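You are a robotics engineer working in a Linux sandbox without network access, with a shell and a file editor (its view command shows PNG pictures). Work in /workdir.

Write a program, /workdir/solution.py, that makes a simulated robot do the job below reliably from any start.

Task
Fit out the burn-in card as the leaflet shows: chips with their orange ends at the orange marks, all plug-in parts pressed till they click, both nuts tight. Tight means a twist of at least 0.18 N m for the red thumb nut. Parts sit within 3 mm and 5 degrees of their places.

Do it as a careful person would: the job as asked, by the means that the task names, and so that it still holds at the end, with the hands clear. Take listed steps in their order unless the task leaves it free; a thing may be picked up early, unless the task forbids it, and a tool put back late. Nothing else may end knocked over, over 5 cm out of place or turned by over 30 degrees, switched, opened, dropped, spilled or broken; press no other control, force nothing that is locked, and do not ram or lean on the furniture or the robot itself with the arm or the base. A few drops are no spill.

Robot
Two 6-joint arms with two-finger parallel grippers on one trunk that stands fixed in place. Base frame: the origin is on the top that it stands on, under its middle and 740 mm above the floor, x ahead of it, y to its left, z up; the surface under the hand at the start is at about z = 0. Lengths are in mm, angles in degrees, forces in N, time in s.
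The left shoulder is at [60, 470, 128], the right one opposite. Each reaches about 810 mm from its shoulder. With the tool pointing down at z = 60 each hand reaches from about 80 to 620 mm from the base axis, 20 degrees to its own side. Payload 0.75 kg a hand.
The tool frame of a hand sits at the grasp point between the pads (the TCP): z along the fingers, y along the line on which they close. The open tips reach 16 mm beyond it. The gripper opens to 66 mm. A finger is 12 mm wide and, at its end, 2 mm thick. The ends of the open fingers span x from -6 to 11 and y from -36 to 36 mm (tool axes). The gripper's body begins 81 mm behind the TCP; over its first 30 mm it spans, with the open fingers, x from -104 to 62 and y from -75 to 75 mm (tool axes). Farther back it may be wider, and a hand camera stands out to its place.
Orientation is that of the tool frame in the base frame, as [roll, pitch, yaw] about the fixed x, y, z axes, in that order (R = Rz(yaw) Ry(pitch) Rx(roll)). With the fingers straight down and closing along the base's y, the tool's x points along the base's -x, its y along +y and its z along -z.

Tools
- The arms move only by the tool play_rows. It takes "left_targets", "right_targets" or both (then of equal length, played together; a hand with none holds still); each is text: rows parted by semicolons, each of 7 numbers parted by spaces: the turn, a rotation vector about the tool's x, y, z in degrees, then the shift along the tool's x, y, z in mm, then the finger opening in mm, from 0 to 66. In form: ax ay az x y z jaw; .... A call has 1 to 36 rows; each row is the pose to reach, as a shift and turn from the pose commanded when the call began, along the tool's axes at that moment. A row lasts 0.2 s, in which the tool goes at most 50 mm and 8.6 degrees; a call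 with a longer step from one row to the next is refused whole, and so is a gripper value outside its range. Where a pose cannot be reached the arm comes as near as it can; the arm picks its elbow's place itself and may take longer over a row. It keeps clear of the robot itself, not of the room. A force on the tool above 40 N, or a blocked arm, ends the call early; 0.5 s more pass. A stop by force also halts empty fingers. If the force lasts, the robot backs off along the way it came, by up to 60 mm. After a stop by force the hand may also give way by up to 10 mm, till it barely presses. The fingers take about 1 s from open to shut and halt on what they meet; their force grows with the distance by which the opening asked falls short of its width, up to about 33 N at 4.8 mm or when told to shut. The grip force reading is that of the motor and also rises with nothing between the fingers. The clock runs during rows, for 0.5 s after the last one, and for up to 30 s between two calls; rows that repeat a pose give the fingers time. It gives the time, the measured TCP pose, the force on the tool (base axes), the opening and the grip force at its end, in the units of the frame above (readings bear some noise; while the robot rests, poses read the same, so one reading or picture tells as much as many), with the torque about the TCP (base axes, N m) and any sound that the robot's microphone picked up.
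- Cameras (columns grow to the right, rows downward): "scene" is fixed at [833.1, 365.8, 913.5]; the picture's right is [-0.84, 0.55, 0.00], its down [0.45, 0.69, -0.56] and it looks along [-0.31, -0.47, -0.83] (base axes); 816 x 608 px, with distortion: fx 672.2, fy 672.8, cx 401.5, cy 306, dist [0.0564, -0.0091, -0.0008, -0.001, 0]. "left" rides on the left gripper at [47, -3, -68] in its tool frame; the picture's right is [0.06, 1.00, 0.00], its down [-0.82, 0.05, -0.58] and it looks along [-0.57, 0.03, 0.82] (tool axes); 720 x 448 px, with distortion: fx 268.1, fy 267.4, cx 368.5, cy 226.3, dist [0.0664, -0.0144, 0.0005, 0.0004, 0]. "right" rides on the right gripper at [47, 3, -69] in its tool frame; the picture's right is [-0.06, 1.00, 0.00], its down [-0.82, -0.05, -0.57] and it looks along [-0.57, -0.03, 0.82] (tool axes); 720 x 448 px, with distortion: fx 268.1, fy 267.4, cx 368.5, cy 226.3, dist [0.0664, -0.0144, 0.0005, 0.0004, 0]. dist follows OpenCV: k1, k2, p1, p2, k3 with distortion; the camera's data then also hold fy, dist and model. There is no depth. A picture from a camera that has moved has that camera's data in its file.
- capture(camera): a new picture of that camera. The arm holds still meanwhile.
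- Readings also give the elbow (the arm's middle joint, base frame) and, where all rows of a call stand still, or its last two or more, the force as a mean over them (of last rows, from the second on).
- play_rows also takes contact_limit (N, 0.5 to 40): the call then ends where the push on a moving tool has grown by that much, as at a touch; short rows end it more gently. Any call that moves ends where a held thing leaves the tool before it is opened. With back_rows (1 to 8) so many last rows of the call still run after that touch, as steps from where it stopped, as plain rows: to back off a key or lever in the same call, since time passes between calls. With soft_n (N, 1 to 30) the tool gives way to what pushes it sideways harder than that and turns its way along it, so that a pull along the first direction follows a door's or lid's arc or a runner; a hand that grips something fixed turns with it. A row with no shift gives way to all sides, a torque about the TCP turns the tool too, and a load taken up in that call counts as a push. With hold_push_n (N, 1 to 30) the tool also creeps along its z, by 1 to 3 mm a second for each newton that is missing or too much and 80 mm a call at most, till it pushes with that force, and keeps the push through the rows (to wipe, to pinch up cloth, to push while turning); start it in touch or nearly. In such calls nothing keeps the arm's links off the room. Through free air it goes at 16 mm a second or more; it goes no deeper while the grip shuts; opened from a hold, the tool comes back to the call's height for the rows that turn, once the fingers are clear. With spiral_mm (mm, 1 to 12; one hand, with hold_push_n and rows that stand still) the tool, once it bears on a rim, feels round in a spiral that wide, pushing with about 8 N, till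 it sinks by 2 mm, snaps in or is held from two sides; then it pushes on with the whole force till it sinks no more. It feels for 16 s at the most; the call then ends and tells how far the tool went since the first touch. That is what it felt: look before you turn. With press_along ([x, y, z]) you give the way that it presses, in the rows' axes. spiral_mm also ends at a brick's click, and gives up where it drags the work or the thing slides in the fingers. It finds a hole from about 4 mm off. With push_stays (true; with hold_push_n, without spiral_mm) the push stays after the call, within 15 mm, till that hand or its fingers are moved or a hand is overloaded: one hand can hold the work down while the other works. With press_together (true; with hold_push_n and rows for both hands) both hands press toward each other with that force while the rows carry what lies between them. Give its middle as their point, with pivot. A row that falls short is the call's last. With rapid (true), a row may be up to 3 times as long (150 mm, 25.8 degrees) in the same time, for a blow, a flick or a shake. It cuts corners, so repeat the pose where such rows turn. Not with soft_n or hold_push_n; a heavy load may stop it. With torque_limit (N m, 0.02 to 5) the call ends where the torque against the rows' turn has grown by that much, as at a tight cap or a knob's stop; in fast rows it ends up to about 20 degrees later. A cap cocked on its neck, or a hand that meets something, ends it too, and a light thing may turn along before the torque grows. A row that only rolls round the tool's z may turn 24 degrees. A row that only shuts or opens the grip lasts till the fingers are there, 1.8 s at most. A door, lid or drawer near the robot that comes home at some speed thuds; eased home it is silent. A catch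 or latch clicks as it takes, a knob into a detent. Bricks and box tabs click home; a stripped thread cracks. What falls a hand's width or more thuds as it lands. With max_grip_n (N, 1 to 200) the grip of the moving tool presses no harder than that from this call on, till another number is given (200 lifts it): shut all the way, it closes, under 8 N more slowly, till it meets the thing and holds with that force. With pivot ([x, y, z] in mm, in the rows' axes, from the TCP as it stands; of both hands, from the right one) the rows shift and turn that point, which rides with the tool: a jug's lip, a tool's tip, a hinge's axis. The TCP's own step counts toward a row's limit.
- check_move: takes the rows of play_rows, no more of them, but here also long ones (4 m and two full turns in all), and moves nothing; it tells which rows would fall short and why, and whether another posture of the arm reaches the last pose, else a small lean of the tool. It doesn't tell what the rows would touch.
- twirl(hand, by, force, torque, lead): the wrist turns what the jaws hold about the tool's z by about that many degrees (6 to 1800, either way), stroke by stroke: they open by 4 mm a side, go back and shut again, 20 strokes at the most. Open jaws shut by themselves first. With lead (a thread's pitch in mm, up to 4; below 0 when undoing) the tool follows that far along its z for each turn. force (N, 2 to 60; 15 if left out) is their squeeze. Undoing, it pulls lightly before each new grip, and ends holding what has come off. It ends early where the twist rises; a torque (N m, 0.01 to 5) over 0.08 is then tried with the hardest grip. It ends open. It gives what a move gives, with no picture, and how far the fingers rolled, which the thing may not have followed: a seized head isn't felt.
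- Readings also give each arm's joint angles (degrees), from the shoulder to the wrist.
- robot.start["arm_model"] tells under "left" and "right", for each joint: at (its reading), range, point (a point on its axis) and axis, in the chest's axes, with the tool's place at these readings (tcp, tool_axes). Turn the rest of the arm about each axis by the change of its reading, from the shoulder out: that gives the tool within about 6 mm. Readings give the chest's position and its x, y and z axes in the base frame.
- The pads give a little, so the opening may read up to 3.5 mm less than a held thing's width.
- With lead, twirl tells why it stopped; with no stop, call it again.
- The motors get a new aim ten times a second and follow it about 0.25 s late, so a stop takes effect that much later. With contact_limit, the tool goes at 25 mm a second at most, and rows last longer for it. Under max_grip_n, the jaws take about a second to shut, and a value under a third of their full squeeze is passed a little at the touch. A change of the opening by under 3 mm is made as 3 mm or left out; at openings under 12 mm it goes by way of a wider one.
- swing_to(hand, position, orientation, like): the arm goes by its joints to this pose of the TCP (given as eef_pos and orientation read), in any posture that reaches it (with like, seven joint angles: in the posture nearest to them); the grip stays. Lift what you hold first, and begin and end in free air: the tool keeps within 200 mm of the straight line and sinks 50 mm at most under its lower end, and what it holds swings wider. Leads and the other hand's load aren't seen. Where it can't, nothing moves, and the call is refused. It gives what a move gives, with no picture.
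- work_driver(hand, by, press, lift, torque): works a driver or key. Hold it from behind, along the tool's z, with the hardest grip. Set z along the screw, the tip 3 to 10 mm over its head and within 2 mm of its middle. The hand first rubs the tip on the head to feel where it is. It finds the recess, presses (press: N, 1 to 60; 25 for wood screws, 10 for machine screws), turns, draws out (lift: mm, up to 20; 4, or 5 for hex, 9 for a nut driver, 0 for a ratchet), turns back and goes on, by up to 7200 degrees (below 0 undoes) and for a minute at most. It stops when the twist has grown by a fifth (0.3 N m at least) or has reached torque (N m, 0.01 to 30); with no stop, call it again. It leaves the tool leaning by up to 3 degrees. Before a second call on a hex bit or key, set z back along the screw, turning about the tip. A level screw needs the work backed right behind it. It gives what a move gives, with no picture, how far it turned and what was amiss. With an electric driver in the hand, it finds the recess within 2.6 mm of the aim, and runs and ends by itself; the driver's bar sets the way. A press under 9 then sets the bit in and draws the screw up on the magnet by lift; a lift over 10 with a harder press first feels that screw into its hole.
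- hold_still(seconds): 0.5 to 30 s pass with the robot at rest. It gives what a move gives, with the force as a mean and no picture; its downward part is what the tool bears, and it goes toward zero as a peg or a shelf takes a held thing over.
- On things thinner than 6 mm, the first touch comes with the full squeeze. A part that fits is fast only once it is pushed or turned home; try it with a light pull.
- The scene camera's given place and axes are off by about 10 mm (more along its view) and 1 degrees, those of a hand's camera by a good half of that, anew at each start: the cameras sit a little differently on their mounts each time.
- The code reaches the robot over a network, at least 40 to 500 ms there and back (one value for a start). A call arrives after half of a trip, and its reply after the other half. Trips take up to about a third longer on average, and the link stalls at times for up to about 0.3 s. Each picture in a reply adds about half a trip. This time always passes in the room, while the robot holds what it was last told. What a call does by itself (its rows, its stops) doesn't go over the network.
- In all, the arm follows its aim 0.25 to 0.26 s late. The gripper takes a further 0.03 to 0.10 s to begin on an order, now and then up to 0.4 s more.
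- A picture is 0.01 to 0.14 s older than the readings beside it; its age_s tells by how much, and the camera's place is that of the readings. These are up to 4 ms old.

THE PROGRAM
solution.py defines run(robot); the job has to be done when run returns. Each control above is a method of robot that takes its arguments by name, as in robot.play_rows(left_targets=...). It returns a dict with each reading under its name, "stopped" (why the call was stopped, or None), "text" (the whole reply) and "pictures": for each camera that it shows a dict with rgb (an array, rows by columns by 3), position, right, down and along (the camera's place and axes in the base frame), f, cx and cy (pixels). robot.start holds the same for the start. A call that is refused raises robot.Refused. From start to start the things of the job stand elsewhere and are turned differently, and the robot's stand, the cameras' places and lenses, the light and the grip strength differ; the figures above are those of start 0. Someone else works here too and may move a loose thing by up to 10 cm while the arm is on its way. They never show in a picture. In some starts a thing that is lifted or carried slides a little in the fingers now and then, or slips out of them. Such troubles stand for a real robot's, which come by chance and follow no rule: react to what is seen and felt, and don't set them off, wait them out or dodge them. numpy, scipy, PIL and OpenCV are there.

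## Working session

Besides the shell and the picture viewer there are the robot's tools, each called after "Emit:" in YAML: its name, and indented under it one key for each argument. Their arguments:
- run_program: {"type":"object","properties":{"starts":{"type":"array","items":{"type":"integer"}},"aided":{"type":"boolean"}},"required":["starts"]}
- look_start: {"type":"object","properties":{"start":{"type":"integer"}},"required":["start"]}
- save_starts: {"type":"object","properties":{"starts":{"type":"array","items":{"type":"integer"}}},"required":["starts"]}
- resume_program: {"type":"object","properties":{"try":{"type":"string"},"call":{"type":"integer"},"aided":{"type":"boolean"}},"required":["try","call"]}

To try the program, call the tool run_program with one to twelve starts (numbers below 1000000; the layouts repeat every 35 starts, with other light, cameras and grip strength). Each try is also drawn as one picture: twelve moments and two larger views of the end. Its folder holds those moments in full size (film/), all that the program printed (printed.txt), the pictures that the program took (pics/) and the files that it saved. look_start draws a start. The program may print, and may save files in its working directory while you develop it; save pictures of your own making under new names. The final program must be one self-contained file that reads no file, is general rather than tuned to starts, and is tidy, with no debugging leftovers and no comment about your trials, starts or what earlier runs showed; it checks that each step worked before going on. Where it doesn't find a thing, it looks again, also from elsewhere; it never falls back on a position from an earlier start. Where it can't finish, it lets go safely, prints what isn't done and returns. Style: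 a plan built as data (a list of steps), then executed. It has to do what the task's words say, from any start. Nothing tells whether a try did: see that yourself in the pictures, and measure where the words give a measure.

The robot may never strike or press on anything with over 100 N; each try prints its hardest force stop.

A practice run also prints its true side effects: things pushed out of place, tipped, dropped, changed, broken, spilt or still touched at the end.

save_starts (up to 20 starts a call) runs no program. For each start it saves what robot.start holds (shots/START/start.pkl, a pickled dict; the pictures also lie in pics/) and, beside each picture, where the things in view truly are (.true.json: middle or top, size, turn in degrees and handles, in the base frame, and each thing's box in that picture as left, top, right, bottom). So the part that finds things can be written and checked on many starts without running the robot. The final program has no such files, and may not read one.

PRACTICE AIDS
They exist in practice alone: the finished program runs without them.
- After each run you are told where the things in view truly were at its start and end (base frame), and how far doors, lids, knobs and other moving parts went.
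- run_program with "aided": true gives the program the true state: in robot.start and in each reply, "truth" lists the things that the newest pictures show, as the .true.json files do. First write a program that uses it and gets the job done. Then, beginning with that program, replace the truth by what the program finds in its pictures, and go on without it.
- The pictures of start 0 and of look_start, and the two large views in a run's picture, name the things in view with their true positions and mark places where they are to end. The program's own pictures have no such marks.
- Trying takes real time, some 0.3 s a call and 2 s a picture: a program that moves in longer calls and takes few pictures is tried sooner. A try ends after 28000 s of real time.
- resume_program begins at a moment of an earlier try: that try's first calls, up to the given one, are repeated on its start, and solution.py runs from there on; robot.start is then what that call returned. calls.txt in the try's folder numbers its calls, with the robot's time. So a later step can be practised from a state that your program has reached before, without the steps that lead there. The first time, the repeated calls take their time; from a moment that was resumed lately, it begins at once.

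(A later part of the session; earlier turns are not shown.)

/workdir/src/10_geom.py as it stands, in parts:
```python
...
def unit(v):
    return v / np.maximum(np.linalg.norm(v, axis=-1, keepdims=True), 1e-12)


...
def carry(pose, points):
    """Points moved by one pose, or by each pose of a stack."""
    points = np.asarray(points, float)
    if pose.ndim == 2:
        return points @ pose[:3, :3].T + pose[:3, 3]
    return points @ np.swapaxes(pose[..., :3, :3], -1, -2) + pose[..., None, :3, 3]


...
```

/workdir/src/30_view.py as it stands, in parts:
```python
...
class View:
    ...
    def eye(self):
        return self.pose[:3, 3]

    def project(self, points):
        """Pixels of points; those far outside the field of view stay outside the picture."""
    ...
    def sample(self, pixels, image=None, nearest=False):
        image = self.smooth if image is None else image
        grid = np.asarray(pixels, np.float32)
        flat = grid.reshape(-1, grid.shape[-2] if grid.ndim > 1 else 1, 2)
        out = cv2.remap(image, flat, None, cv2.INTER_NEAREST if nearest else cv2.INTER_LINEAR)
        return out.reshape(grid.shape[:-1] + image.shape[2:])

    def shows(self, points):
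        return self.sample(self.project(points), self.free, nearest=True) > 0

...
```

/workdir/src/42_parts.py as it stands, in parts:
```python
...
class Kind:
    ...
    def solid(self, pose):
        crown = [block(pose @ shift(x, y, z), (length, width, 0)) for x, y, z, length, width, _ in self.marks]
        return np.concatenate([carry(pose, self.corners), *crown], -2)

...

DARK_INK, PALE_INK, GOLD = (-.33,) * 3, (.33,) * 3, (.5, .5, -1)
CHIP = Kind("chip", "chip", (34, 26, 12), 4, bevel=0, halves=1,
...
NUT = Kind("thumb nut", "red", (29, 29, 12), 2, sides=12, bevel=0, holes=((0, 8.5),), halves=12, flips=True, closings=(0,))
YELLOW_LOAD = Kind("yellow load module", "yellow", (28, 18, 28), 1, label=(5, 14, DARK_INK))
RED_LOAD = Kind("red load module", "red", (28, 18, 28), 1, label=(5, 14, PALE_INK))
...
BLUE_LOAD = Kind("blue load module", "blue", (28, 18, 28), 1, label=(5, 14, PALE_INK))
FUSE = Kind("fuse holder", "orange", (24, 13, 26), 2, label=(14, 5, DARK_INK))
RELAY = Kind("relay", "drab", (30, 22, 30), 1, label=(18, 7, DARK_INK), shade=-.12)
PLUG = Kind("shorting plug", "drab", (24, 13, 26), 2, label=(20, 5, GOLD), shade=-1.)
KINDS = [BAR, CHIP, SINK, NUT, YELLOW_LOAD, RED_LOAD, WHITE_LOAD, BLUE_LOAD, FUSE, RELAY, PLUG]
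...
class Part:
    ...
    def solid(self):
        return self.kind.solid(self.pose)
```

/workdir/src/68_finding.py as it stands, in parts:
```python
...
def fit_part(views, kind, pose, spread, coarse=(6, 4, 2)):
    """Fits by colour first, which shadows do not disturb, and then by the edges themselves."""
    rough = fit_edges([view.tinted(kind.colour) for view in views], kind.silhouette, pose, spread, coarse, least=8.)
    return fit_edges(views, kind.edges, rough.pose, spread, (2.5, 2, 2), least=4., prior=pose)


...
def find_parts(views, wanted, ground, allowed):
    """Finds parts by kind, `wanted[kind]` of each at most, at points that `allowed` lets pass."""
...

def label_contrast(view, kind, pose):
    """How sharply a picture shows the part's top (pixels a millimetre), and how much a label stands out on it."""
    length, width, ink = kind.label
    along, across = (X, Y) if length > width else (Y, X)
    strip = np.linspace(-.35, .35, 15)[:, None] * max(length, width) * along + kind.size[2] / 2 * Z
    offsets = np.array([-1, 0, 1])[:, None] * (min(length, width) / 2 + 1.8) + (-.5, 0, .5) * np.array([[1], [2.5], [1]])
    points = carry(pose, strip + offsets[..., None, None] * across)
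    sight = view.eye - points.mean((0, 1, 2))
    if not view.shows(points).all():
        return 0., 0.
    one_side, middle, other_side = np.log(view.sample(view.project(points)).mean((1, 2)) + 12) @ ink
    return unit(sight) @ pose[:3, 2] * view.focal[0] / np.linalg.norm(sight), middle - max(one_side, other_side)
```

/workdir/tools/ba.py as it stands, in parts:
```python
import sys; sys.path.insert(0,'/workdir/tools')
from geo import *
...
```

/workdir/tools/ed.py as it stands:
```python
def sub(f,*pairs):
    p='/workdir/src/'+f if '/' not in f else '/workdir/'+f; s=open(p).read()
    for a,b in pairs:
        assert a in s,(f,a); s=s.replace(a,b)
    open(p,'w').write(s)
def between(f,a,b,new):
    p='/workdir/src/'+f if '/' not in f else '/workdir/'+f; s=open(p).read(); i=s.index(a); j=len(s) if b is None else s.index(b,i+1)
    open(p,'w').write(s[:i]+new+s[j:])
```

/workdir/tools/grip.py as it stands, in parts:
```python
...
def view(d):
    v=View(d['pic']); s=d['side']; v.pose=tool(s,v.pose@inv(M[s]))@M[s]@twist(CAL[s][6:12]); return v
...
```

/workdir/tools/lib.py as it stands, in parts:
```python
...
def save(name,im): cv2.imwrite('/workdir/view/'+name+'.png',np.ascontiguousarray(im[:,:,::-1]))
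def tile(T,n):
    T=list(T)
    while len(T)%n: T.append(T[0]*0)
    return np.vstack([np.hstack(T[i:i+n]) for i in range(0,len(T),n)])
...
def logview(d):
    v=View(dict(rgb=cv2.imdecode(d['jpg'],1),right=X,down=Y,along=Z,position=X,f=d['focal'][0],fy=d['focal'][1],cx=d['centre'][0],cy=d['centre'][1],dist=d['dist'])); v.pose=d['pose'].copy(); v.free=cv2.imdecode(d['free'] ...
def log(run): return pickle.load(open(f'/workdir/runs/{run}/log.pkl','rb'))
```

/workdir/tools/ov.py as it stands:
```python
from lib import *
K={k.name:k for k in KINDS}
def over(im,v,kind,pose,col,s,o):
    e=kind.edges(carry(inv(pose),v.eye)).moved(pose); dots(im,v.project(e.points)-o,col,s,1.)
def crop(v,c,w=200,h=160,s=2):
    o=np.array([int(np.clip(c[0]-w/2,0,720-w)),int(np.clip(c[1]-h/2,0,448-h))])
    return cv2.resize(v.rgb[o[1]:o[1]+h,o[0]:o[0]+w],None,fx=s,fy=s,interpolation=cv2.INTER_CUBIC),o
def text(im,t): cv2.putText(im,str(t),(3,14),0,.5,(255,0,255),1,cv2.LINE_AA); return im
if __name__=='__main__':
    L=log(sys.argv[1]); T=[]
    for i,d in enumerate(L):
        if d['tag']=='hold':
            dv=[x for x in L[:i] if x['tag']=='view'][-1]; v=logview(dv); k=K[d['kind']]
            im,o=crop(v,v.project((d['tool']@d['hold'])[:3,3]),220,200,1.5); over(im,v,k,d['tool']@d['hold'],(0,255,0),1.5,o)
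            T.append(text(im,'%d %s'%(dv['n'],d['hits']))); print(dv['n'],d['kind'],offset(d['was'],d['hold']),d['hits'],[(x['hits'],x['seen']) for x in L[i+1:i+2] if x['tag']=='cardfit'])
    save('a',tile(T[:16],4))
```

```bash
cd /workdir && python - <<'EOF'
import sys; sys.path.insert(0,'/workdir/tools')
from ed import *
between('68_finding.py','def label_contrast(',None,'''def label_contrast(view, kind, pose):
    """How sharply a picture shows the part's top (pixels a millimetre), and how much a label stands out on it."""
    length, width, ink = kind.label
    x, y = np.meshgrid(*(np.arange(1.5 - half, half - 1.4, .5) for half in kind.size[:2] / 2))
    points = carry(pose, np.dstack([x, y, np.full(x.shape, kind.size[2] / 2)]))
    inside, sight = (np.abs(x) < length / 2) & (np.abs(y) < width / 2), view.eye - points.mean((0, 1))
    if not view.shows(points)[inside].all():
        return 0., 0.
    inked = np.log(cv2.GaussianBlur(view.sample(view.project(points)), (0, 0), 1) + 20) @ np.float32(ink)
    strokes = cv2.morphologyEx(inked, cv2.MORPH_TOPHAT, np.ones((15, 3) if ink is GOLD else (3, 15)))[inside]
    return unit(sight) @ pose[:3, 2] * view.focal[0] / np.linalg.norm(sight), np.sqrt(np.mean(strokes ** 2))
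''')
sub('42_parts.py',('label=(14, 5, DARK_INK)','label=(15, 6, DARK_INK)'),('label=(18, 7, DARK_INK)','label=(20, 7, DARK_INK)'),('label=(5, 14,','label=(5, 12,'),('label=(20, 5, GOLD)','label=(17, 4, GOLD)'),
 ('(-.33,) * 3, (.33,) * 3, (.5, .5, -1)','(-.6, -.4, 0), (.5, .5, 0), (.5, .5, -1)'))
EOF
cat > tools/lab2.py <<'EOF'
from ov import *
rows={}
def ev(v,k,p):
    tops=list({tuple(np.round(w[:3,2])):w for w in k.lookalikes}.values())
    best=max((fit_part([v],k,p@w,[4,4,3,2,2,4],(8,5,3,2)) for w in tops),key=lambda f:f.share)
    if best.share<.6: return
    for w in tops:
        s,c=label_contrast(v,k,best.pose@w)
        if s>.45:
            x,y=np.meshgrid(np.linspace(-.5,.5,64)*k.size[0],np.linspace(-.5,.5,40)*k.size[1]); im=v.sample(v.project(carry(best.pose@w,np.dstack([x,y,0*x+k.size[2]/2])))).astype(np.uint8)
            im=np.vstack([im,np.full((14,64,3),255,np.uint8)]); cv2.putText(im,'%.1f %.0f'%(s,100*c),(1,52),0,.42,(0,0,0),1,cv2.LINE_AA); rows.setdefault(k.name,[]).append((c,im))
for run in sys.argv[1:]:
    L=log(run)
    if run.startswith('006'):
        for d in L[:14]+L[20:26]:
            v=logview(d)
            for p in find_parts([v],{k:k.count for k in KINDS if k.label},lambda p,k:[(np.eye(4),8.)],lambda p:np.linalg.norm(p-v.eye)<200): ev(v,p.kind,p.pose)
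        continue
    for d in L:
        if d['tag']=='view' and d['who']=='look_at':
            v=logview(d)
            for n,p,f in d['parts']:
                if K[n].label and not f and np.linalg.norm(p[:3,3]-v.eye)<210 and v.shows(K[n].solid(p)).all(): ev(v,K[n],p)
T=[]
for n,r in rows.items():
    r.sort(key=lambda x:-x[0]); r=[x[1] for x in r][:44]; T+=r+[r[0]*0]*(-len(r)%22)
save('a',tile(T,22))
EOF
cd tools; python lab2.py 006_start8 010_start0 010_start19
```

```text
(no output)
```

View /workdir/view/a.png

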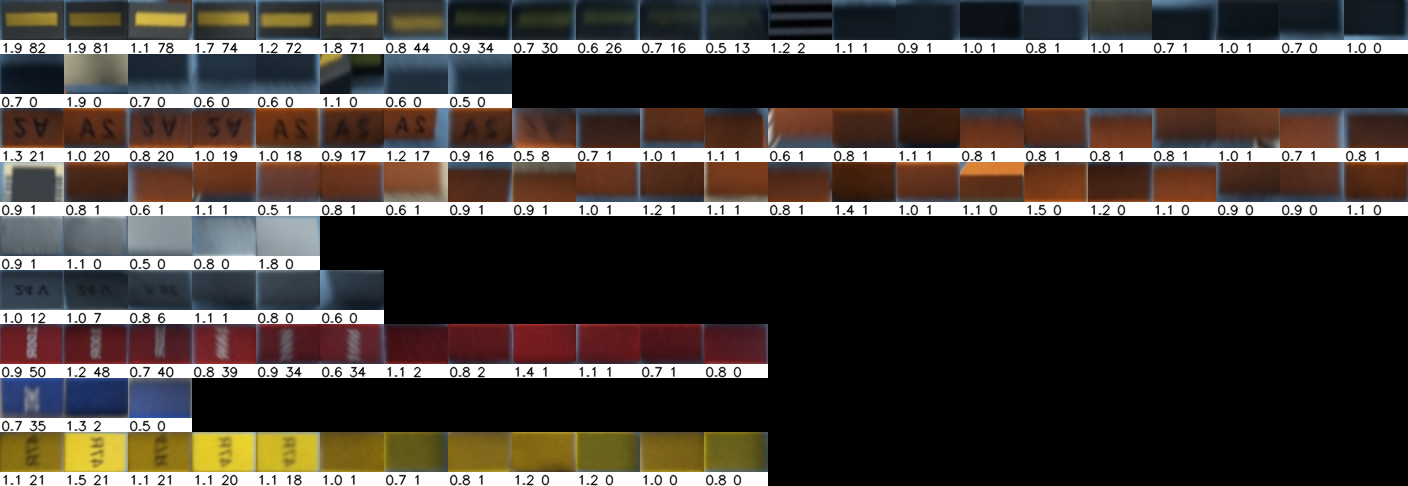

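```bash
cd /workdir; wc -l src/*.py dev/*.py tools/*.py; cat build.sh
```

```text
    18 src/00_head.py
    90 src/10_geom.py
    51 src/20_kin.py
   203 src/30_view.py
    48 src/40_card.py
   113 src/42_parts.py
    66 src/45_hand.py
    61 src/50_calibration.py
    49 src/55_space.py
   206 src/60_arm.py
   140 src/65_room.py
   159 src/68_finding.py
   112 src/70_planner.py
   150 src/80_bench.py
   130 src/82_looking.py
   117 src/85_handling.py
    15 src/90_plan.py
    33 dev/e1.py
    14 dev/e2.py
    47 dev/spy.py
    30 dev/survey.py
    73 tools/ba.py
    17 tools/ba2.py
    11 tools/bar.py
    35 tools/base0.py
    18 tools/base1.py
    36 tools/cal.py
    21 tools/cal2.py
    24 tools/cal3.py
    17 tools/cal8.py
     5 tools/cl.py
    23 tools/det.py
     8 tools/ed.py
    24 tools/fing.py
    45 tools/fing2.py
    26 tools/fr.py
    26 tools/geo.py
    29 tools/grip.py
    55 tools/k.py
    20 tools/kin0.py
    32 tools/lab.py
    27 tools/lab2.py
    24 tools/lib.py
    16 tools/ov.py
     9 tools/ov2.py
    10 tools/ov3.py
    26 tools/plan0.py
     5 tools/rec.py
    14 tools/t.py
    10 tools/t2.py
    23 tools/t3.py
     9 tools/tab.py
  2570 total
#!/bin/bash
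cd /workdir
cat src/[0-9]*.py > solution.py
if [ -n "$1" ]; then cat dev/spy.py >> solution.py; for f in "$@"; do cat dev/$f.py >> solution.py; done; fi
python -m py_compile solution.py && wc -l solution.py
```

```bash
cd /workdir; cat src/00_head.py src/10_geom.py src/20_kin.py src/30_view.py
```

```text
"""Fits out the burn-in card: chips, heat sinks, clamp bar, thumb nuts and plug-in parts.

The card's known shape calibrates the arms and the cameras. Parts are found by colour and
measured by fitting boxes to their edges. A planner chooses hands and grasps, and turns or
passes on a part by way of the table where one grasp will not do.

Lengths are in mm, angles in degrees, and poses are 4 x 4 matrices in the base frame.
"""
import copy
import functools
import itertools
from dataclasses import dataclass, field

import cv2
import numpy as np
from scipy.optimize import least_squares
from scipy.spatial.transform import Rotation


# ---------------------------------------------------------------- geometry

X, Y, Z = np.eye(3)
CORNERS = np.array(list(itertools.product((-.5, .5), repeat=3)))


def unit(v):
    return v / np.maximum(np.linalg.norm(v, axis=-1, keepdims=True), 1e-12)


def shift(x, y=None, z=None):
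    """Pose(s) of a pure translation, from a vector or from three numbers."""
    v = np.asarray(x if y is None else (x, y, z), float)
    pose = np.zeros(v.shape[:-1] + (4, 4)) + np.eye(4)
    pose[..., :3, 3] = v
    return pose


def turn(axis, angle):
    """Pose(s) of a turn about axis 0, 1 or 2."""
    a = np.radians(np.asarray(angle, float))
    i, j = (axis + 1) % 3, (axis + 2) % 3
    pose = np.zeros(a.shape + (4, 4)) + np.eye(4)
    pose[..., i, i] = pose[..., j, j] = np.cos(a)
    pose[..., j, i] = np.sin(a)
    pose[..., i, j] = -np.sin(a)
    return pose


def twist(v):
    """Pose(s) from a shift and a rotation vector, six numbers each."""
    v = np.asarray(v, float)
    pose = shift(v[..., :3])
    pose[..., :3, :3] = Rotation.from_rotvec(v[..., 3:], degrees=True).as_matrix()
    return pose


def untwist(pose):
    turned = Rotation.from_matrix(pose[..., :3, :3]).as_rotvec(degrees=True)
    return np.concatenate([pose[..., :3, 3], turned], -1)


def frame(x, y, z, origin=(0, 0, 0)):
    pose = shift(origin)
    pose[:3, :3] = Rotation.from_matrix(np.column_stack([x, y, z])).as_matrix()
    return pose


def inv(pose):
    out = np.zeros(pose.shape) + np.eye(4)
    out[..., :3, :3] = np.swapaxes(pose[..., :3, :3], -1, -2)
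    out[..., :3, 3] = -(out[..., :3, :3] @ pose[..., :3, 3:])[..., 0]
    return out


def carry(pose, points):
    """Points moved by one pose, or by each pose of a stack."""
    points = np.asarray(points, float)
    if pose.ndim == 2:
        return points @ pose[:3, :3].T + pose[:3, 3]
    return points @ np.swapaxes(pose[..., :3, :3], -1, -2) + pose[..., None, :3, 3]


def nudge(pose, v):
    """The pose shifted, and turned about its own origin, along the base axes."""
    out = twist(v) @ shift(-pose[:3, 3]) @ pose
    out[..., :3, 3] += pose[:3, 3]
    return out


def offset(pose, other):
    """The nudge that brings a pose to the other one."""
    v = untwist(other @ inv(pose))
    v[..., :3] = other[..., :3, 3] - pose[..., :3, 3]
    return v


def apart(pose, other):
    """Distance and angle between two poses."""
    v = offset(pose, other)
    return np.linalg.norm(v[..., :3], axis=-1), np.linalg.norm(v[..., 3:], axis=-1)


def heading(v):
    return np.degrees(np.arctan2(v[..., 1], v[..., 0]))


DOWN = turn(1, 180)


# ---------------------------------------------------------------- kinematics

JOINT_AXES = (2, 1, 1, 2, 1, 2)
LINKS = shift([(0, 0, 0), (59.55, 0, 300), (0, 0, 200), (0, 0, 100), (0, 0, 0), (0, 0, 199.75)])
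JOINT_LOW = np.array([-100, -40, 19, -150, 8, -170.])
JOINT_HIGH = np.array([100, 68, 160, 150, 122, 170.])


def joint_frames(shoulder, q):
    """The frame of each joint after its turn, and last that of the tool."""
    pose, frames = shift(shoulder), []
    for k, axis in enumerate(JOINT_AXES):
        frames.append(pose @ turn(axis, q[..., k]))
        pose = frames[-1] @ LINKS[k]
    return frames + [pose]


def forward(shoulder, q):
    return joint_frames(shoulder, q)[-1]


def inverse(shoulder, tool):
    """Joint angles (elbow up, wrist unflipped) for tool pose(s); NaN where out of reach."""
    wrist = (tool @ inv(LINKS[5]))[..., :3, 3] - shoulder
    upper, fore = np.linalg.norm(LINKS[1, :3, 3]), LINKS[2, 2, 3] + LINKS[3, 2, 3]
    crook = np.arctan2(LINKS[1, 0, 3], LINKS[1, 2, 3])
    span = np.linalg.norm(wrist, axis=-1)
    with np.errstate(invalid="ignore"):
        lift = np.arccos((upper ** 2 + span ** 2 - fore ** 2) / (2 * upper * span))
        bend = np.arccos((span ** 2 - upper ** 2 - fore ** 2) / (2 * upper * fore))
    q = [heading(wrist), np.degrees(np.arccos(wrist[..., 2] / span) - lift - crook), np.degrees(bend + crook)]
    rest = inv(turn(2, q[0]) @ turn(1, q[1] + q[2])) @ tool
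    q += [heading(rest[..., :3, 2]), np.degrees(np.arccos(np.clip(rest[..., 2, 2], -1, 1))),
          np.degrees(np.arctan2(rest[..., 2, 1], -rest[..., 2, 0]))]
    return np.stack(q, -1)


def within_limits(q, margin=0.):
    return ((q >= JOINT_LOW + margin) & (q <= JOINT_HIGH - margin)).all(-1)


def jacobian(shoulder, q):
    """The tool's nudge for one degree of each joint, as columns."""
    return offset(forward(shoulder, q), forward(shoulder, q + .01 * np.eye(6))).T / .01


def joints_near(shoulder, q, tool):
    """Refines coarse joint angles by the finer reading of the tool's pose."""
    slopes = jacobian(shoulder, q)
    return q + slopes.T @ np.linalg.solve(slopes @ slopes.T + .05 * np.eye(6), offset(forward(shoulder, q), tool))

# ---------------------------------------------------------------- pictures and edges


def ramp(value, low, high):
    return np.clip((value - low) / (high - low), 0, 1)


def colour_maps(rgb):
    """How much each pixel looks like each colour, from 0 to 100. The beige table sets the white balance."""
    logs = np.log(rgb + 8)
    u, v = logs[..., 0] - logs[..., 1], logs[..., 2] - logs[..., 1]
    table = (np.abs(u - .02) < .08) & (np.abs(v + .13) < .08) & (rgb[..., 1] > 130)
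    if table.sum() > 5000:
        u, v = u - np.median(u[table]) + .02, v - np.median(v[table]) - .13
    hue, strength, light = np.degrees(np.arctan2(v, u)), np.hypot(u, v), rgb.max(2)
    bluish = (v + .13 - u + .02) / .63  # 0 on the table, 1 on a tray
    plain = ramp(np.abs(u + v + .08), .2, .12) * ramp(bluish, .1, .2) * ramp(bluish, .8, .62)
    dark = ramp(light, 90, 55) * ramp(strength, .65, .45)
    maps = {"red": ramp(strength, .2, .45) * ramp(np.abs(hue), 36, 24),
            "orange": ramp(strength, .35, .6) * ramp(np.abs(hue + 54), 22, 15),
            "yellow": ramp(strength, .3, .55) * ramp(np.abs(hue + 87), 19, 12),
            "blue": ramp(v, .32, .48) * ramp(v + .5 * u, .14, .24) * ramp(u, 0, -.15),
            "drab": np.maximum(dark, plain),
            "table": ramp(np.hypot(u - .02, v + .13), .11, .07) * ramp(light, 90, 120),
            "dark": ramp(light, 130, 90),
            "chip": np.maximum(ramp(bluish, .8, .5) * ramp(u, -.25, -.15), dark)}
    return {name: (100 * value).astype(np.uint8) for name, value in maps.items()}


class View:
    """A picture with its lens and the best known pose of its camera."""

    def __init__(self, picture):
        self.rgb = np.ascontiguousarray(picture["rgb"][..., :3])
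        self.smooth = cv2.GaussianBlur(self.rgb.astype(np.float32), (0, 0), .7)
        self.free = np.ones(self.rgb.shape[:2], np.uint8)
        self.pose = frame(picture["right"], picture["down"], picture["along"], picture["position"])
        self.focal = np.array([picture["f"], picture.get("fy", picture["f"])], float)
        self.centre = np.array([picture["cx"], picture["cy"]], float)
        self.dist = np.array(picture.get("dist", np.zeros(5)), float)
        self.q = self.opening = None  # of the arm that carries the camera
        self.colours = {}

    @property
    def eye(self):
        return self.pose[:3, 3]

    def project(self, points):
        """Pixels of points; those far outside the field of view stay outside the picture."""
        local = carry(inv(self.pose), points)
        plane = local[..., :2] / np.maximum(local[..., 2:], 1e-3)
        x, y = plane[..., 0], plane[..., 1]
        k1, k2, p1, p2, k3 = self.dist
        r2 = np.minimum(x * x + y * y, 3.)
        x, y = np.clip(x, -1.7, 1.7), np.clip(y, -1.7, 1.7)
        skew = np.stack([2 * p1 * x * y + p2 * (r2 + 2 * x * x), p1 * (r2 + 2 * y * y) + 2 * p2 * x * y], -1)
        bent = plane * (1 + r2 * (k1 + r2 * (k2 + r2 * k3)))[..., None] + skew
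        return np.clip(bent * self.focal + self.centre, -2e4, 2e4)

    def rays(self, pixels):
        plane = (np.asarray(pixels, float) - self.centre) / self.focal
        plane = cv2.undistortPoints(plane.reshape(-1, 1, 2), np.eye(3), self.dist).reshape(plane.shape)
        return np.concatenate([plane, np.ones(plane.shape[:-1] + (1,))], -1) @ self.pose[:3, :3].T

    def at_height(self, pixels, z):
        rays = self.rays(pixels)
        return self.eye + rays * ((z - self.eye[2]) / np.minimum(rays[..., 2:], -1e-3))

    def sample(self, pixels, image=None, nearest=False):
        image = self.smooth if image is None else image
        grid = np.asarray(pixels, np.float32)
        flat = grid.reshape(-1, grid.shape[-2] if grid.ndim > 1 else 1, 2)
        out = cv2.remap(image, flat, None, cv2.INTER_NEAREST if nearest else cv2.INTER_LINEAR)
        return out.reshape(grid.shape[:-1] + image.shape[2:])

    def shows(self, points):
        return self.sample(self.project(points), self.free, nearest=True) > 0

    def unmasked(self, pose):
        view = copy.copy(self)
        view.pose, view.free = pose, np.ones_like(self.free)
        return view

    def without(self, solids):
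        """The same picture with the pixels of these solids left out."""
        view = copy.copy(self)
        view.free = self.free.copy()
        for solid in solids:
            if carry(inv(self.pose), solid)[:, 2].min() > 5:
                cv2.fillConvexPoly(view.free, self.outline(solid), 0, shift=4)
        return view

    def likeness(self, colour):
        if not self.colours:
            self.colours.update(colour_maps(self.smooth))
        return self.colours[colour]

    def tinted(self, colour):
        """The same picture in grey, bright where it has that colour."""
        view = copy.copy(self)
        view.smooth = cv2.cvtColor(self.likeness(colour), cv2.COLOR_GRAY2RGB).astype(np.float32)
        return view

    def outline(self, points):
        """Convex outline of points, in sixteenths of a pixel."""
        return cv2.convexHull(np.round(self.project(points) * 16).astype(np.int32))


@dataclass
class Edges:
    """Points on a model's edges. Where `tint` is set, that mix of colours falls towards `outward`."""
    points: np.ndarray
    along: np.ndarray
    outward: np.ndarray
    tint: np.ndarray

    @staticmethod
    def line(start, end, outward, count, tint=(0, 0, 0), trim=.85):
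        start, end = np.asarray(start, float), np.asarray(end, float)
        steps = .5 + trim * ((np.arange(count) + .5) / count - .5)
        rows = [np.tile(np.asarray(v, float), (count, 1)) for v in (unit(end - start), outward, tint)]
        return Edges(start + steps[:, None] * (end - start), *rows)

    @staticmethod
    def join(pieces):
        return Edges(*(np.concatenate(c) for c in zip(*((e.points, e.along, e.outward, e.tint) for e in pieces))))

    def moved(self, pose):
        spin = pose[:3, :3].T
        return Edges(carry(pose, self.points), self.along @ spin, self.outward @ spin, self.tint)

    def only(self, keep):
        return Edges(self.points[keep], self.along[keep], self.outward[keep], self.tint[keep])


def seek_edges(view, edges, radius):
    """Searches across each edge point. Gives image normals, offsets in pixels, strengths and visibility."""
    pixels = view.project(edges.points)
    along = unit(view.project(edges.points + .3 * edges.along) - pixels)
    normal = along[:, ::-1] * (-1, 1)
    normal *= np.where(((view.project(edges.points + .3 * edges.outward) - pixels) * normal).sum(1) < 0, -1, 1)[:, None]
    steps = np.arange(-radius - 1, radius + 1.01, .5)
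    across = pixels[:, None] + normal[:, None] * steps[:, None]
    profile = sum(view.sample(across + k * along[:, None]) for k in (-1.5, 0, 1.5)) / 3
    free = view.sample(across, view.free, nearest=True) > 0
    fall = profile[:, :-2] - profile[:, 2:]
    response = np.where(edges.tint.any(1)[:, None], (fall * edges.tint[:, None]).sum(2), np.linalg.norm(fall, axis=2))
    before, peak, after = response[:, :-2], response[:, 1:-1], response[:, 2:]
    steps = steps[2:-2]
    score = np.where((peak >= before) & (peak >= after) & free[:, :-4] & free[:, 4:], peak, 0)
    best = np.arange(len(pixels)), (score * np.exp(-.5 * (steps / radius) ** 2)).argmax(1)
    curve = np.minimum(before[best] - 2 * peak[best] + after[best], -1e-6)
    found = steps[best[1]] + np.clip(.25 * (before[best] - after[best]) / curve, -.5, .5)
    middle = len(steps) // 2 + 2
    return normal, found, score[best], free[:, middle - 2:middle + 3].all(1)


@dataclass
class Fit:
    pose: np.ndarray
    information: np.ndarray
    hits: int
    seen: int

    @property
    def share(self):
        return self.hits / max(self.seen, 1)


def fit_edges(views, model, pose, spread, radii, least=3., prior=None):
    """Fits the pose of a model, given as model(eye) -> Edges in its own frame, to pictures.

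    `spread` tells how far each of the six nudges from `prior` (the start, if left out) is likely to go.
    """
    prior = pose if prior is None else prior
    stiffness = np.diag(1 / np.asarray(spread, float) ** 2) if np.ndim(spread) == 1 else np.linalg.inv(spread)
    information, hits, seen = np.zeros((6, 6)), 0, 0
    for radius in radii:
        rows, gaps, seen = [np.zeros((0, 6))], [np.zeros(0)], 0
        for view in views:
            edges = model(carry(inv(pose), view.eye)).moved(pose)
            edges = edges.only(view.shows(edges.points)) if len(edges.points) else edges
            if not len(edges.points):
                continue
            normal, found, strength, visible = seek_edges(view, edges, radius)
            good = visible & (strength > least)
            points = edges.points[good]
            slope = view.project(points[:, None] + .05 * np.eye(3)) - view.project(points)[:, None]
            slope = (slope * normal[good][:, None]).sum(2) / .05
            rows.append(np.hstack([slope, np.radians(np.cross(points - pose[:3, 3], slope))]))
            gaps.append(found[good])
            seen += visible.sum()
        rows, gaps = np.vstack(rows), np.concatenate(gaps)
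        strayed, step, noise = offset(prior, pose), np.zeros(6), max(.5, radius / 4)
        for _ in range(5):
            weights = 1 / (noise ** 2 + (gaps - rows @ step) ** 2)
            information = rows.T @ (rows * weights[:, None])
            step = np.linalg.solve(information + stiffness, rows.T @ (weights * gaps) - stiffness @ strayed)
        pose = nudge(pose, step)
        hits = int((np.abs(gaps - rows @ step) < .8).sum())
    return Fit(pose, information, hits, int(seen))
```

```bash
cd /workdir; cat src/40_card.py src/42_parts.py src/45_hand.py
```

```text
# ---------------------------------------------------------------- the card

BOARD_Z = 21.8
BOARD_SIZE = (185., 264.5)
CARD_SIZE = (190., 270., BOARD_Z)
STUD_TOP = 91.8
STUDS = {"S1": (-55., -118.), "S2": (-55., 118.)}
CHANNELS = (-75., -25., 25., 75.)
# Sockets by name: middle (x, y), outer size (x, y) and height, in the card's frame.
SOCKETS = {
    **{f"U{k + 1}": (-55., y, 42., 34., 5.7) for k, y in enumerate(CHANNELS)},
    **{f"R{k + 1}": (8., y, 36., 26., 8.6) for k, y in enumerate(CHANNELS)},
    "F1": (64., -100., 21., 32., 8.6), "F2": (64., -58., 21., 32., 8.6),
    "J1": (64., -8., 32., 21., 8.6), "J2": (64., 34., 32., 21., 8.6),
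    "K1": (64., 94., 30., 38., 8.6),
}
WHITE, BLACK, ORANGE, GREEN = (.5, 0, .5), (0, -1, 0), (1, -.5, -.5), (-1, 1, 0)


def rectangle(x, y, z, length, width, counts, tint):
    """The four sides of a level rectangle, each as (outward, middle, edges)."""
    for outward, count in zip((X, -X, Y, -Y), counts):
        middle = np.array([x, y, z]) + outward * (length / 2, width / 2, 0)
        half = np.cross(Z, outward) * (length / 2, width / 2, 0)
        yield outward, middle, Edges.line(middle - half, middle + half, outward, count, tint)


def card_outline():
    """All edges of the card, and for each point on which side of its wall the eye has to be (0: any)."""
    pieces = []
    for name, (x, y, length, width, height) in SOCKETS.items():
        black = name.startswith("U")
        top = rectangle(x, y, BOARD_Z + height, length, width, [4] * 4, BLACK if black else WHITE)
        pieces += [(e, -1 if black else 0) for _, _, e in top]
        if black:
            pieces += [(e, 1) for _, _, e in rectangle(x, y, BOARD_Z, length, width, [4] * 4, BLACK)]
            pieces += [(e, 0) for _, _, e in rectangle(-30.3, y, BOARD_Z, 5.5, 30.5, [3, 0, 1, 1], ORANGE)]
    pieces += [(e, 0) for _, _, e in rectangle(0, 0, BOARD_Z, *BOARD_SIZE, [24, 24, 18, 18], GREEN)]
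    return Edges.join([e for e, _ in pieces]), np.concatenate([np.full(len(e.points), s) for e, s in pieces])


CARD_EDGES, CARD_EDGE_SIDES = card_outline()


def card_edges(eye):
    return CARD_EDGES.only(CARD_EDGE_SIDES * ((eye - CARD_EDGES.points) * CARD_EDGES.outward).sum(1) >= 0)



# ---------------------------------------------------------------- the parts

TURNS = np.array([frame(x, y, np.cross(x, y)) for x, y in itertools.product(np.vstack([np.eye(3), -np.eye(3)]), repeat=2)
                  if x @ y == 0])


def block(pose, size):
    return carry(pose, CORNERS * size)


@dataclass(eq=False)
class Kind:
    """A kind of part: a prism about its z, which points up once it is fitted."""
    name: str
    colour: str
    size: tuple
    count: int
    sides: int = 4
    bevel: float = .35
    marks: tuple = ()  # level patches: x, y, z, length, width, colour
    holes: tuple = ()  # through holes along z: x, diameter
    label: tuple = None  # what tells the top from the other faces: length, width, and the colours that it adds
    shade: float = None  # tells drab kinds apart: the log of their brightness against the ground
    halves: int = 2  # in how many turns about z it fits its place
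    flips: bool = False  # whether it also fits upside down
    closings: tuple = (0, 1, 2)  # the axes along which fingers can close on it

    def __post_init__(self):
        self.size = np.array(self.size, float)
        angles = np.arange(self.sides) * 360 / self.sides
        normals = carry(turn(2, angles), [X])[:, 0]
        ring = carry(turn(2, angles + 180 / self.sides), [X])[:, 0] / np.cos(np.pi / self.sides)
        tops, feet = ((ring + way * Z) * (self.size - self.bevel) / 2 for way in (1, -1))
        self.corners = np.vstack([tops, feet])
        lines = [line for k in range(self.sides) for line in (
            (tops[k - 1], tops[k], Z, normals[k]), (feet[k - 1], feet[k], -Z, normals[k]),
            (feet[k], tops[k], normals[k], normals[(k + 1) % self.sides]))]
        counts = [int(np.clip(np.linalg.norm(b - a) / 4.5, 2, 24)) for a, b, _, _ in lines]
        self.rims = Edges.join([Edges.line(a, b, m + n, count) for (a, b, m, n), count in zip(lines, counts)])
        self.rim_faces = np.repeat([line[2:] for line in lines], counts, 0)
        self.details = [edges for x, y, z, length, width, _ in self.marks
                        for _, _, edges in rectangle(x, y, z, length, width, [3] * 4, (0, 0, 0))]
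        ring = carry(turn(2, np.arange(0, 360, 30)), [X])[:, 0]
        self.details += [Edges((x, 0, self.size[2] / 2) + diameter / 2 * ring, np.cross(Z, ring), ring, 0 * ring)
                         for x, diameter in self.holes]
        # Turns that leave the outline nearly as it is, and those after which the part fits its place just as well.
        self.lookalikes = TURNS[np.abs(np.abs(TURNS[:, :3, :3]) @ self.size - self.size).max(1) < 2.5]
        self.equals = turn(2, np.arange(self.halves) * 360 / self.halves)
        if self.flips:
            self.equals = np.vstack([self.equals, self.equals @ turn(0, 180)])

    def facing(self, eyes):
        """For each rim point, the cosines under which its two faces are seen."""
        return (unit(eyes[..., None, :] - self.rims.points)[..., None, :] * self.rim_faces).sum(-1)

    def silhouette(self, eye):
        facing = self.facing(eye)
        edges = self.rims.only(facing.prod(1) < 0)
        edges.tint = np.full_like(edges.tint, 1 / 3)
        return edges

    def edges(self, eye, details=True):
        facing = self.facing(eye)
        creases = (facing.min(1) > .25) & (np.abs((self.rim_faces[:, 0] * self.rim_faces[:, 1]).sum(1)) < .1)
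        seen = [self.rims.only((facing.prod(1) < 0) | creases)]
        return Edges.join(seen + [e for e in self.details if details and unit(eye - e.points[0])[2] > .3])

    def rests(self):
        """The distinct ways to lie on a level top, as turns."""
        ways = []
        for way in TURNS:
            twins = self.equals if self.colour == "chip" else self.lookalikes
            if not any(np.allclose((way @ twin)[2, :3], old[2, :3]) for twin in twins for old in ways):
                ways.append(way)
        return np.array(ways)

    def solid(self, pose):
        crown = [block(pose @ shift(x, y, z), (length, width, 0)) for x, y, z, length, width, _ in self.marks]
        return np.concatenate([carry(pose, self.corners), *crown], -2)

    def set_on(self, poses, height):
        """The poses, raised or lowered till the part's lowest point is at that height."""
        return shift((height - self.solid(poses)[..., 2].min(-1))[..., None] * Z) @ poses


DARK_INK, PALE_INK, GOLD = (-.6, -.4, 0), (.5, .5, 0), (.5, .5, -1)
CHIP = Kind("chip", "chip", (34, 26, 12), 4, bevel=0, halves=1,
            marks=((-2, 0, 9, 18, 18, "dark"), (13.7, 0, 6, 6.6, 26, "orange")))
SINK = Kind("heat sink", "drab", (44, 36, 28), 4, bevel=0, shade=-1.3)
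BAR = Kind("clamp bar", "drab", (262, 20, 10), 1, bevel=0, holes=((-118, 10), (118, 10)), shade=.15, flips=True, closings=(1,))
NUT = Kind("thumb nut", "red", (29, 29, 12), 2, sides=12, bevel=0, holes=((0, 8.5),), halves=12, flips=True, closings=(0,))
YELLOW_LOAD = Kind("yellow load module", "yellow", (28, 18, 28), 1, label=(5, 12, DARK_INK))
RED_LOAD = Kind("red load module", "red", (28, 18, 28), 1, label=(5, 12, PALE_INK))
WHITE_LOAD = Kind("white load module", "drab", (28, 18, 28), 1, label=(5, 12, DARK_INK), shade=.22)
BLUE_LOAD = Kind("blue load module", "blue", (28, 18, 28), 1, label=(5, 12, PALE_INK))
FUSE = Kind("fuse holder", "orange", (24, 13, 26), 2, label=(15, 6, DARK_INK))
RELAY = Kind("relay", "drab", (30, 22, 30), 1, label=(20, 7, DARK_INK), shade=-.12)
PLUG = Kind("shorting plug", "drab", (24, 13, 26), 2, label=(17, 4, GOLD), shade=-1.)
KINDS = [BAR, CHIP, SINK, NUT, YELLOW_LOAD, RED_LOAD, WHITE_LOAD, BLUE_LOAD, FUSE, RELAY, PLUG]


@dataclass(eq=False)
class Part:
    """A part that has been found. Till it is `oriented`, any lookalike of its pose may be the true one."""
    kind: Kind
    pose: np.ndarray
    oriented: bool = False
    fitted: bool = False

    def solid(self):
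        return self.kind.solid(self.pose)


# ---------------------------------------------------------------- the hand

OPEN = 66.
TIP = np.array([3.4, 0, 16.5])
# Each finger as its camera sees it, y counted outward from the pad: knuckle, tip (three corners), inner rim.
FINGER_OUTLINES = {
    -1: np.array([(15.9, 18.9, -22), (8., 2.4, 16.5), (8., -.2, 16.5), (-1.5, -.3, 16.5), (-20.1, 4.9, -35)]),
    1: np.array([(16.5, 18.5, -22), (8.5, 1.4, 16.9), (8.5, .3, 16.9), (-1.2, .1, 16.3), (-19.8, 5.4, -35)]),
}
# Sections through a finger: z, least and greatest x, thickness.
FINGER_SECTIONS = ((16.5, -1.5, 8.3, 2.3), (11, -3.5, 9.5, 5), (5.5, -5.5, 10.5, 7.5), (0, -7, 11.5, 10),
                   (-8, -10.5, 13, 13), (-16, -14, 15, 16.5), (-25, -18, 17, 20), (-35, -22, 20, 24),
                   (-47, -27, 25, 29), (-60, -30, 28, 29))
HAND_BODY = np.array(
    [(x, y, z) for x, z in ((-40, -105), (-40, -76), (-17, -76), (6, -76), (28, -76), (28, -105))
     for y in np.linspace(-77, 77, 8)]
    + [(x, y, z) for x, z in ((42, -68), (59, -73), (60, -96)) for y in (-12, 12)]
    + [(x, y, z) for x, z in ((-60, -105), (-80, -98), (-96, -89), (-107, -106), (-118, -124)) for y in (-22, 0, 22)])
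# The line of sight that runs just clear of the fingertips, as a frame whose z points along it.
SIGHT = shift(47, 0, -68) @ turn(1, -18)


def finger_outline(side, opening):
    return (FINGER_OUTLINES[side] + (0, opening / 2, 0)) * (1, side, 1)


def finger_edges(opening):
    pieces, dark = [], (-.33,) * 3
    for side in (-1, 1):
        knuckle, outer, inner, lower, rim = finger_outline(side, opening)
        pieces += [Edges.line(outer, knuckle, (1, side, 1), 14, dark, .9),
                   Edges.line(inner, lower, (0, -side, .5), 5, dark, .7),
                   Edges.line(lower, rim, (-.5, -side, 0), 14, dark, .9)]
    return Edges.join(pieces)


def mask_fingers(view, tool, opening, margin):
    """Marks the pixels that the hand itself takes up."""
    view.free[:4] = 0
    for side in (-1, 1):
        pixels = view.project(carry(tool, finger_outline(side, opening)))
        below = pixels[-1] + 600 * unit(pixels[-1] - pixels[-2])
        beside = pixels[0] + (600 * side, -10)
        shape = np.round(np.vstack([beside, pixels, below, (beside[0], below[1])])).astype(np.int32)
        cv2.fillPoly(view.free, [shape], 0)
        cv2.polylines(view.free, [shape], True, 0, 2 * margin)


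def finger_points(opening, shut=None):
    """Points on the room that the fingers sweep between an opening and a narrower one."""
    inner = (opening if shut is None else shut) / 2
    points = []
    for z, low, high, thickness in FINGER_SECTIONS:
        outer = opening / 2 + thickness
        points += [(x, outer, z) for x in np.linspace(low, high, 2 + int((high - low) / 12))]
        points += [(x, y, z) for x in (low, high) for y in (inner, (inner + outer) / 2)]
    return np.vstack([points, np.array(points) * (1, -1, 1)])


def link_points(frames):
    """Points along the middle of the upper arm, the forearm and the wrist."""
    return np.concatenate([carry(frames[1], [(0, 0, 130), (0, 0, 190), (0, 0, 250), (0, 0, 300)]),
                           carry(frames[2], [(0, 0, z) for z in (0, 60, 120, 180, 240, 300)]),
                           carry(frames[-1], [(0, 0, -165), (0, 0, -130)])], -2)
```

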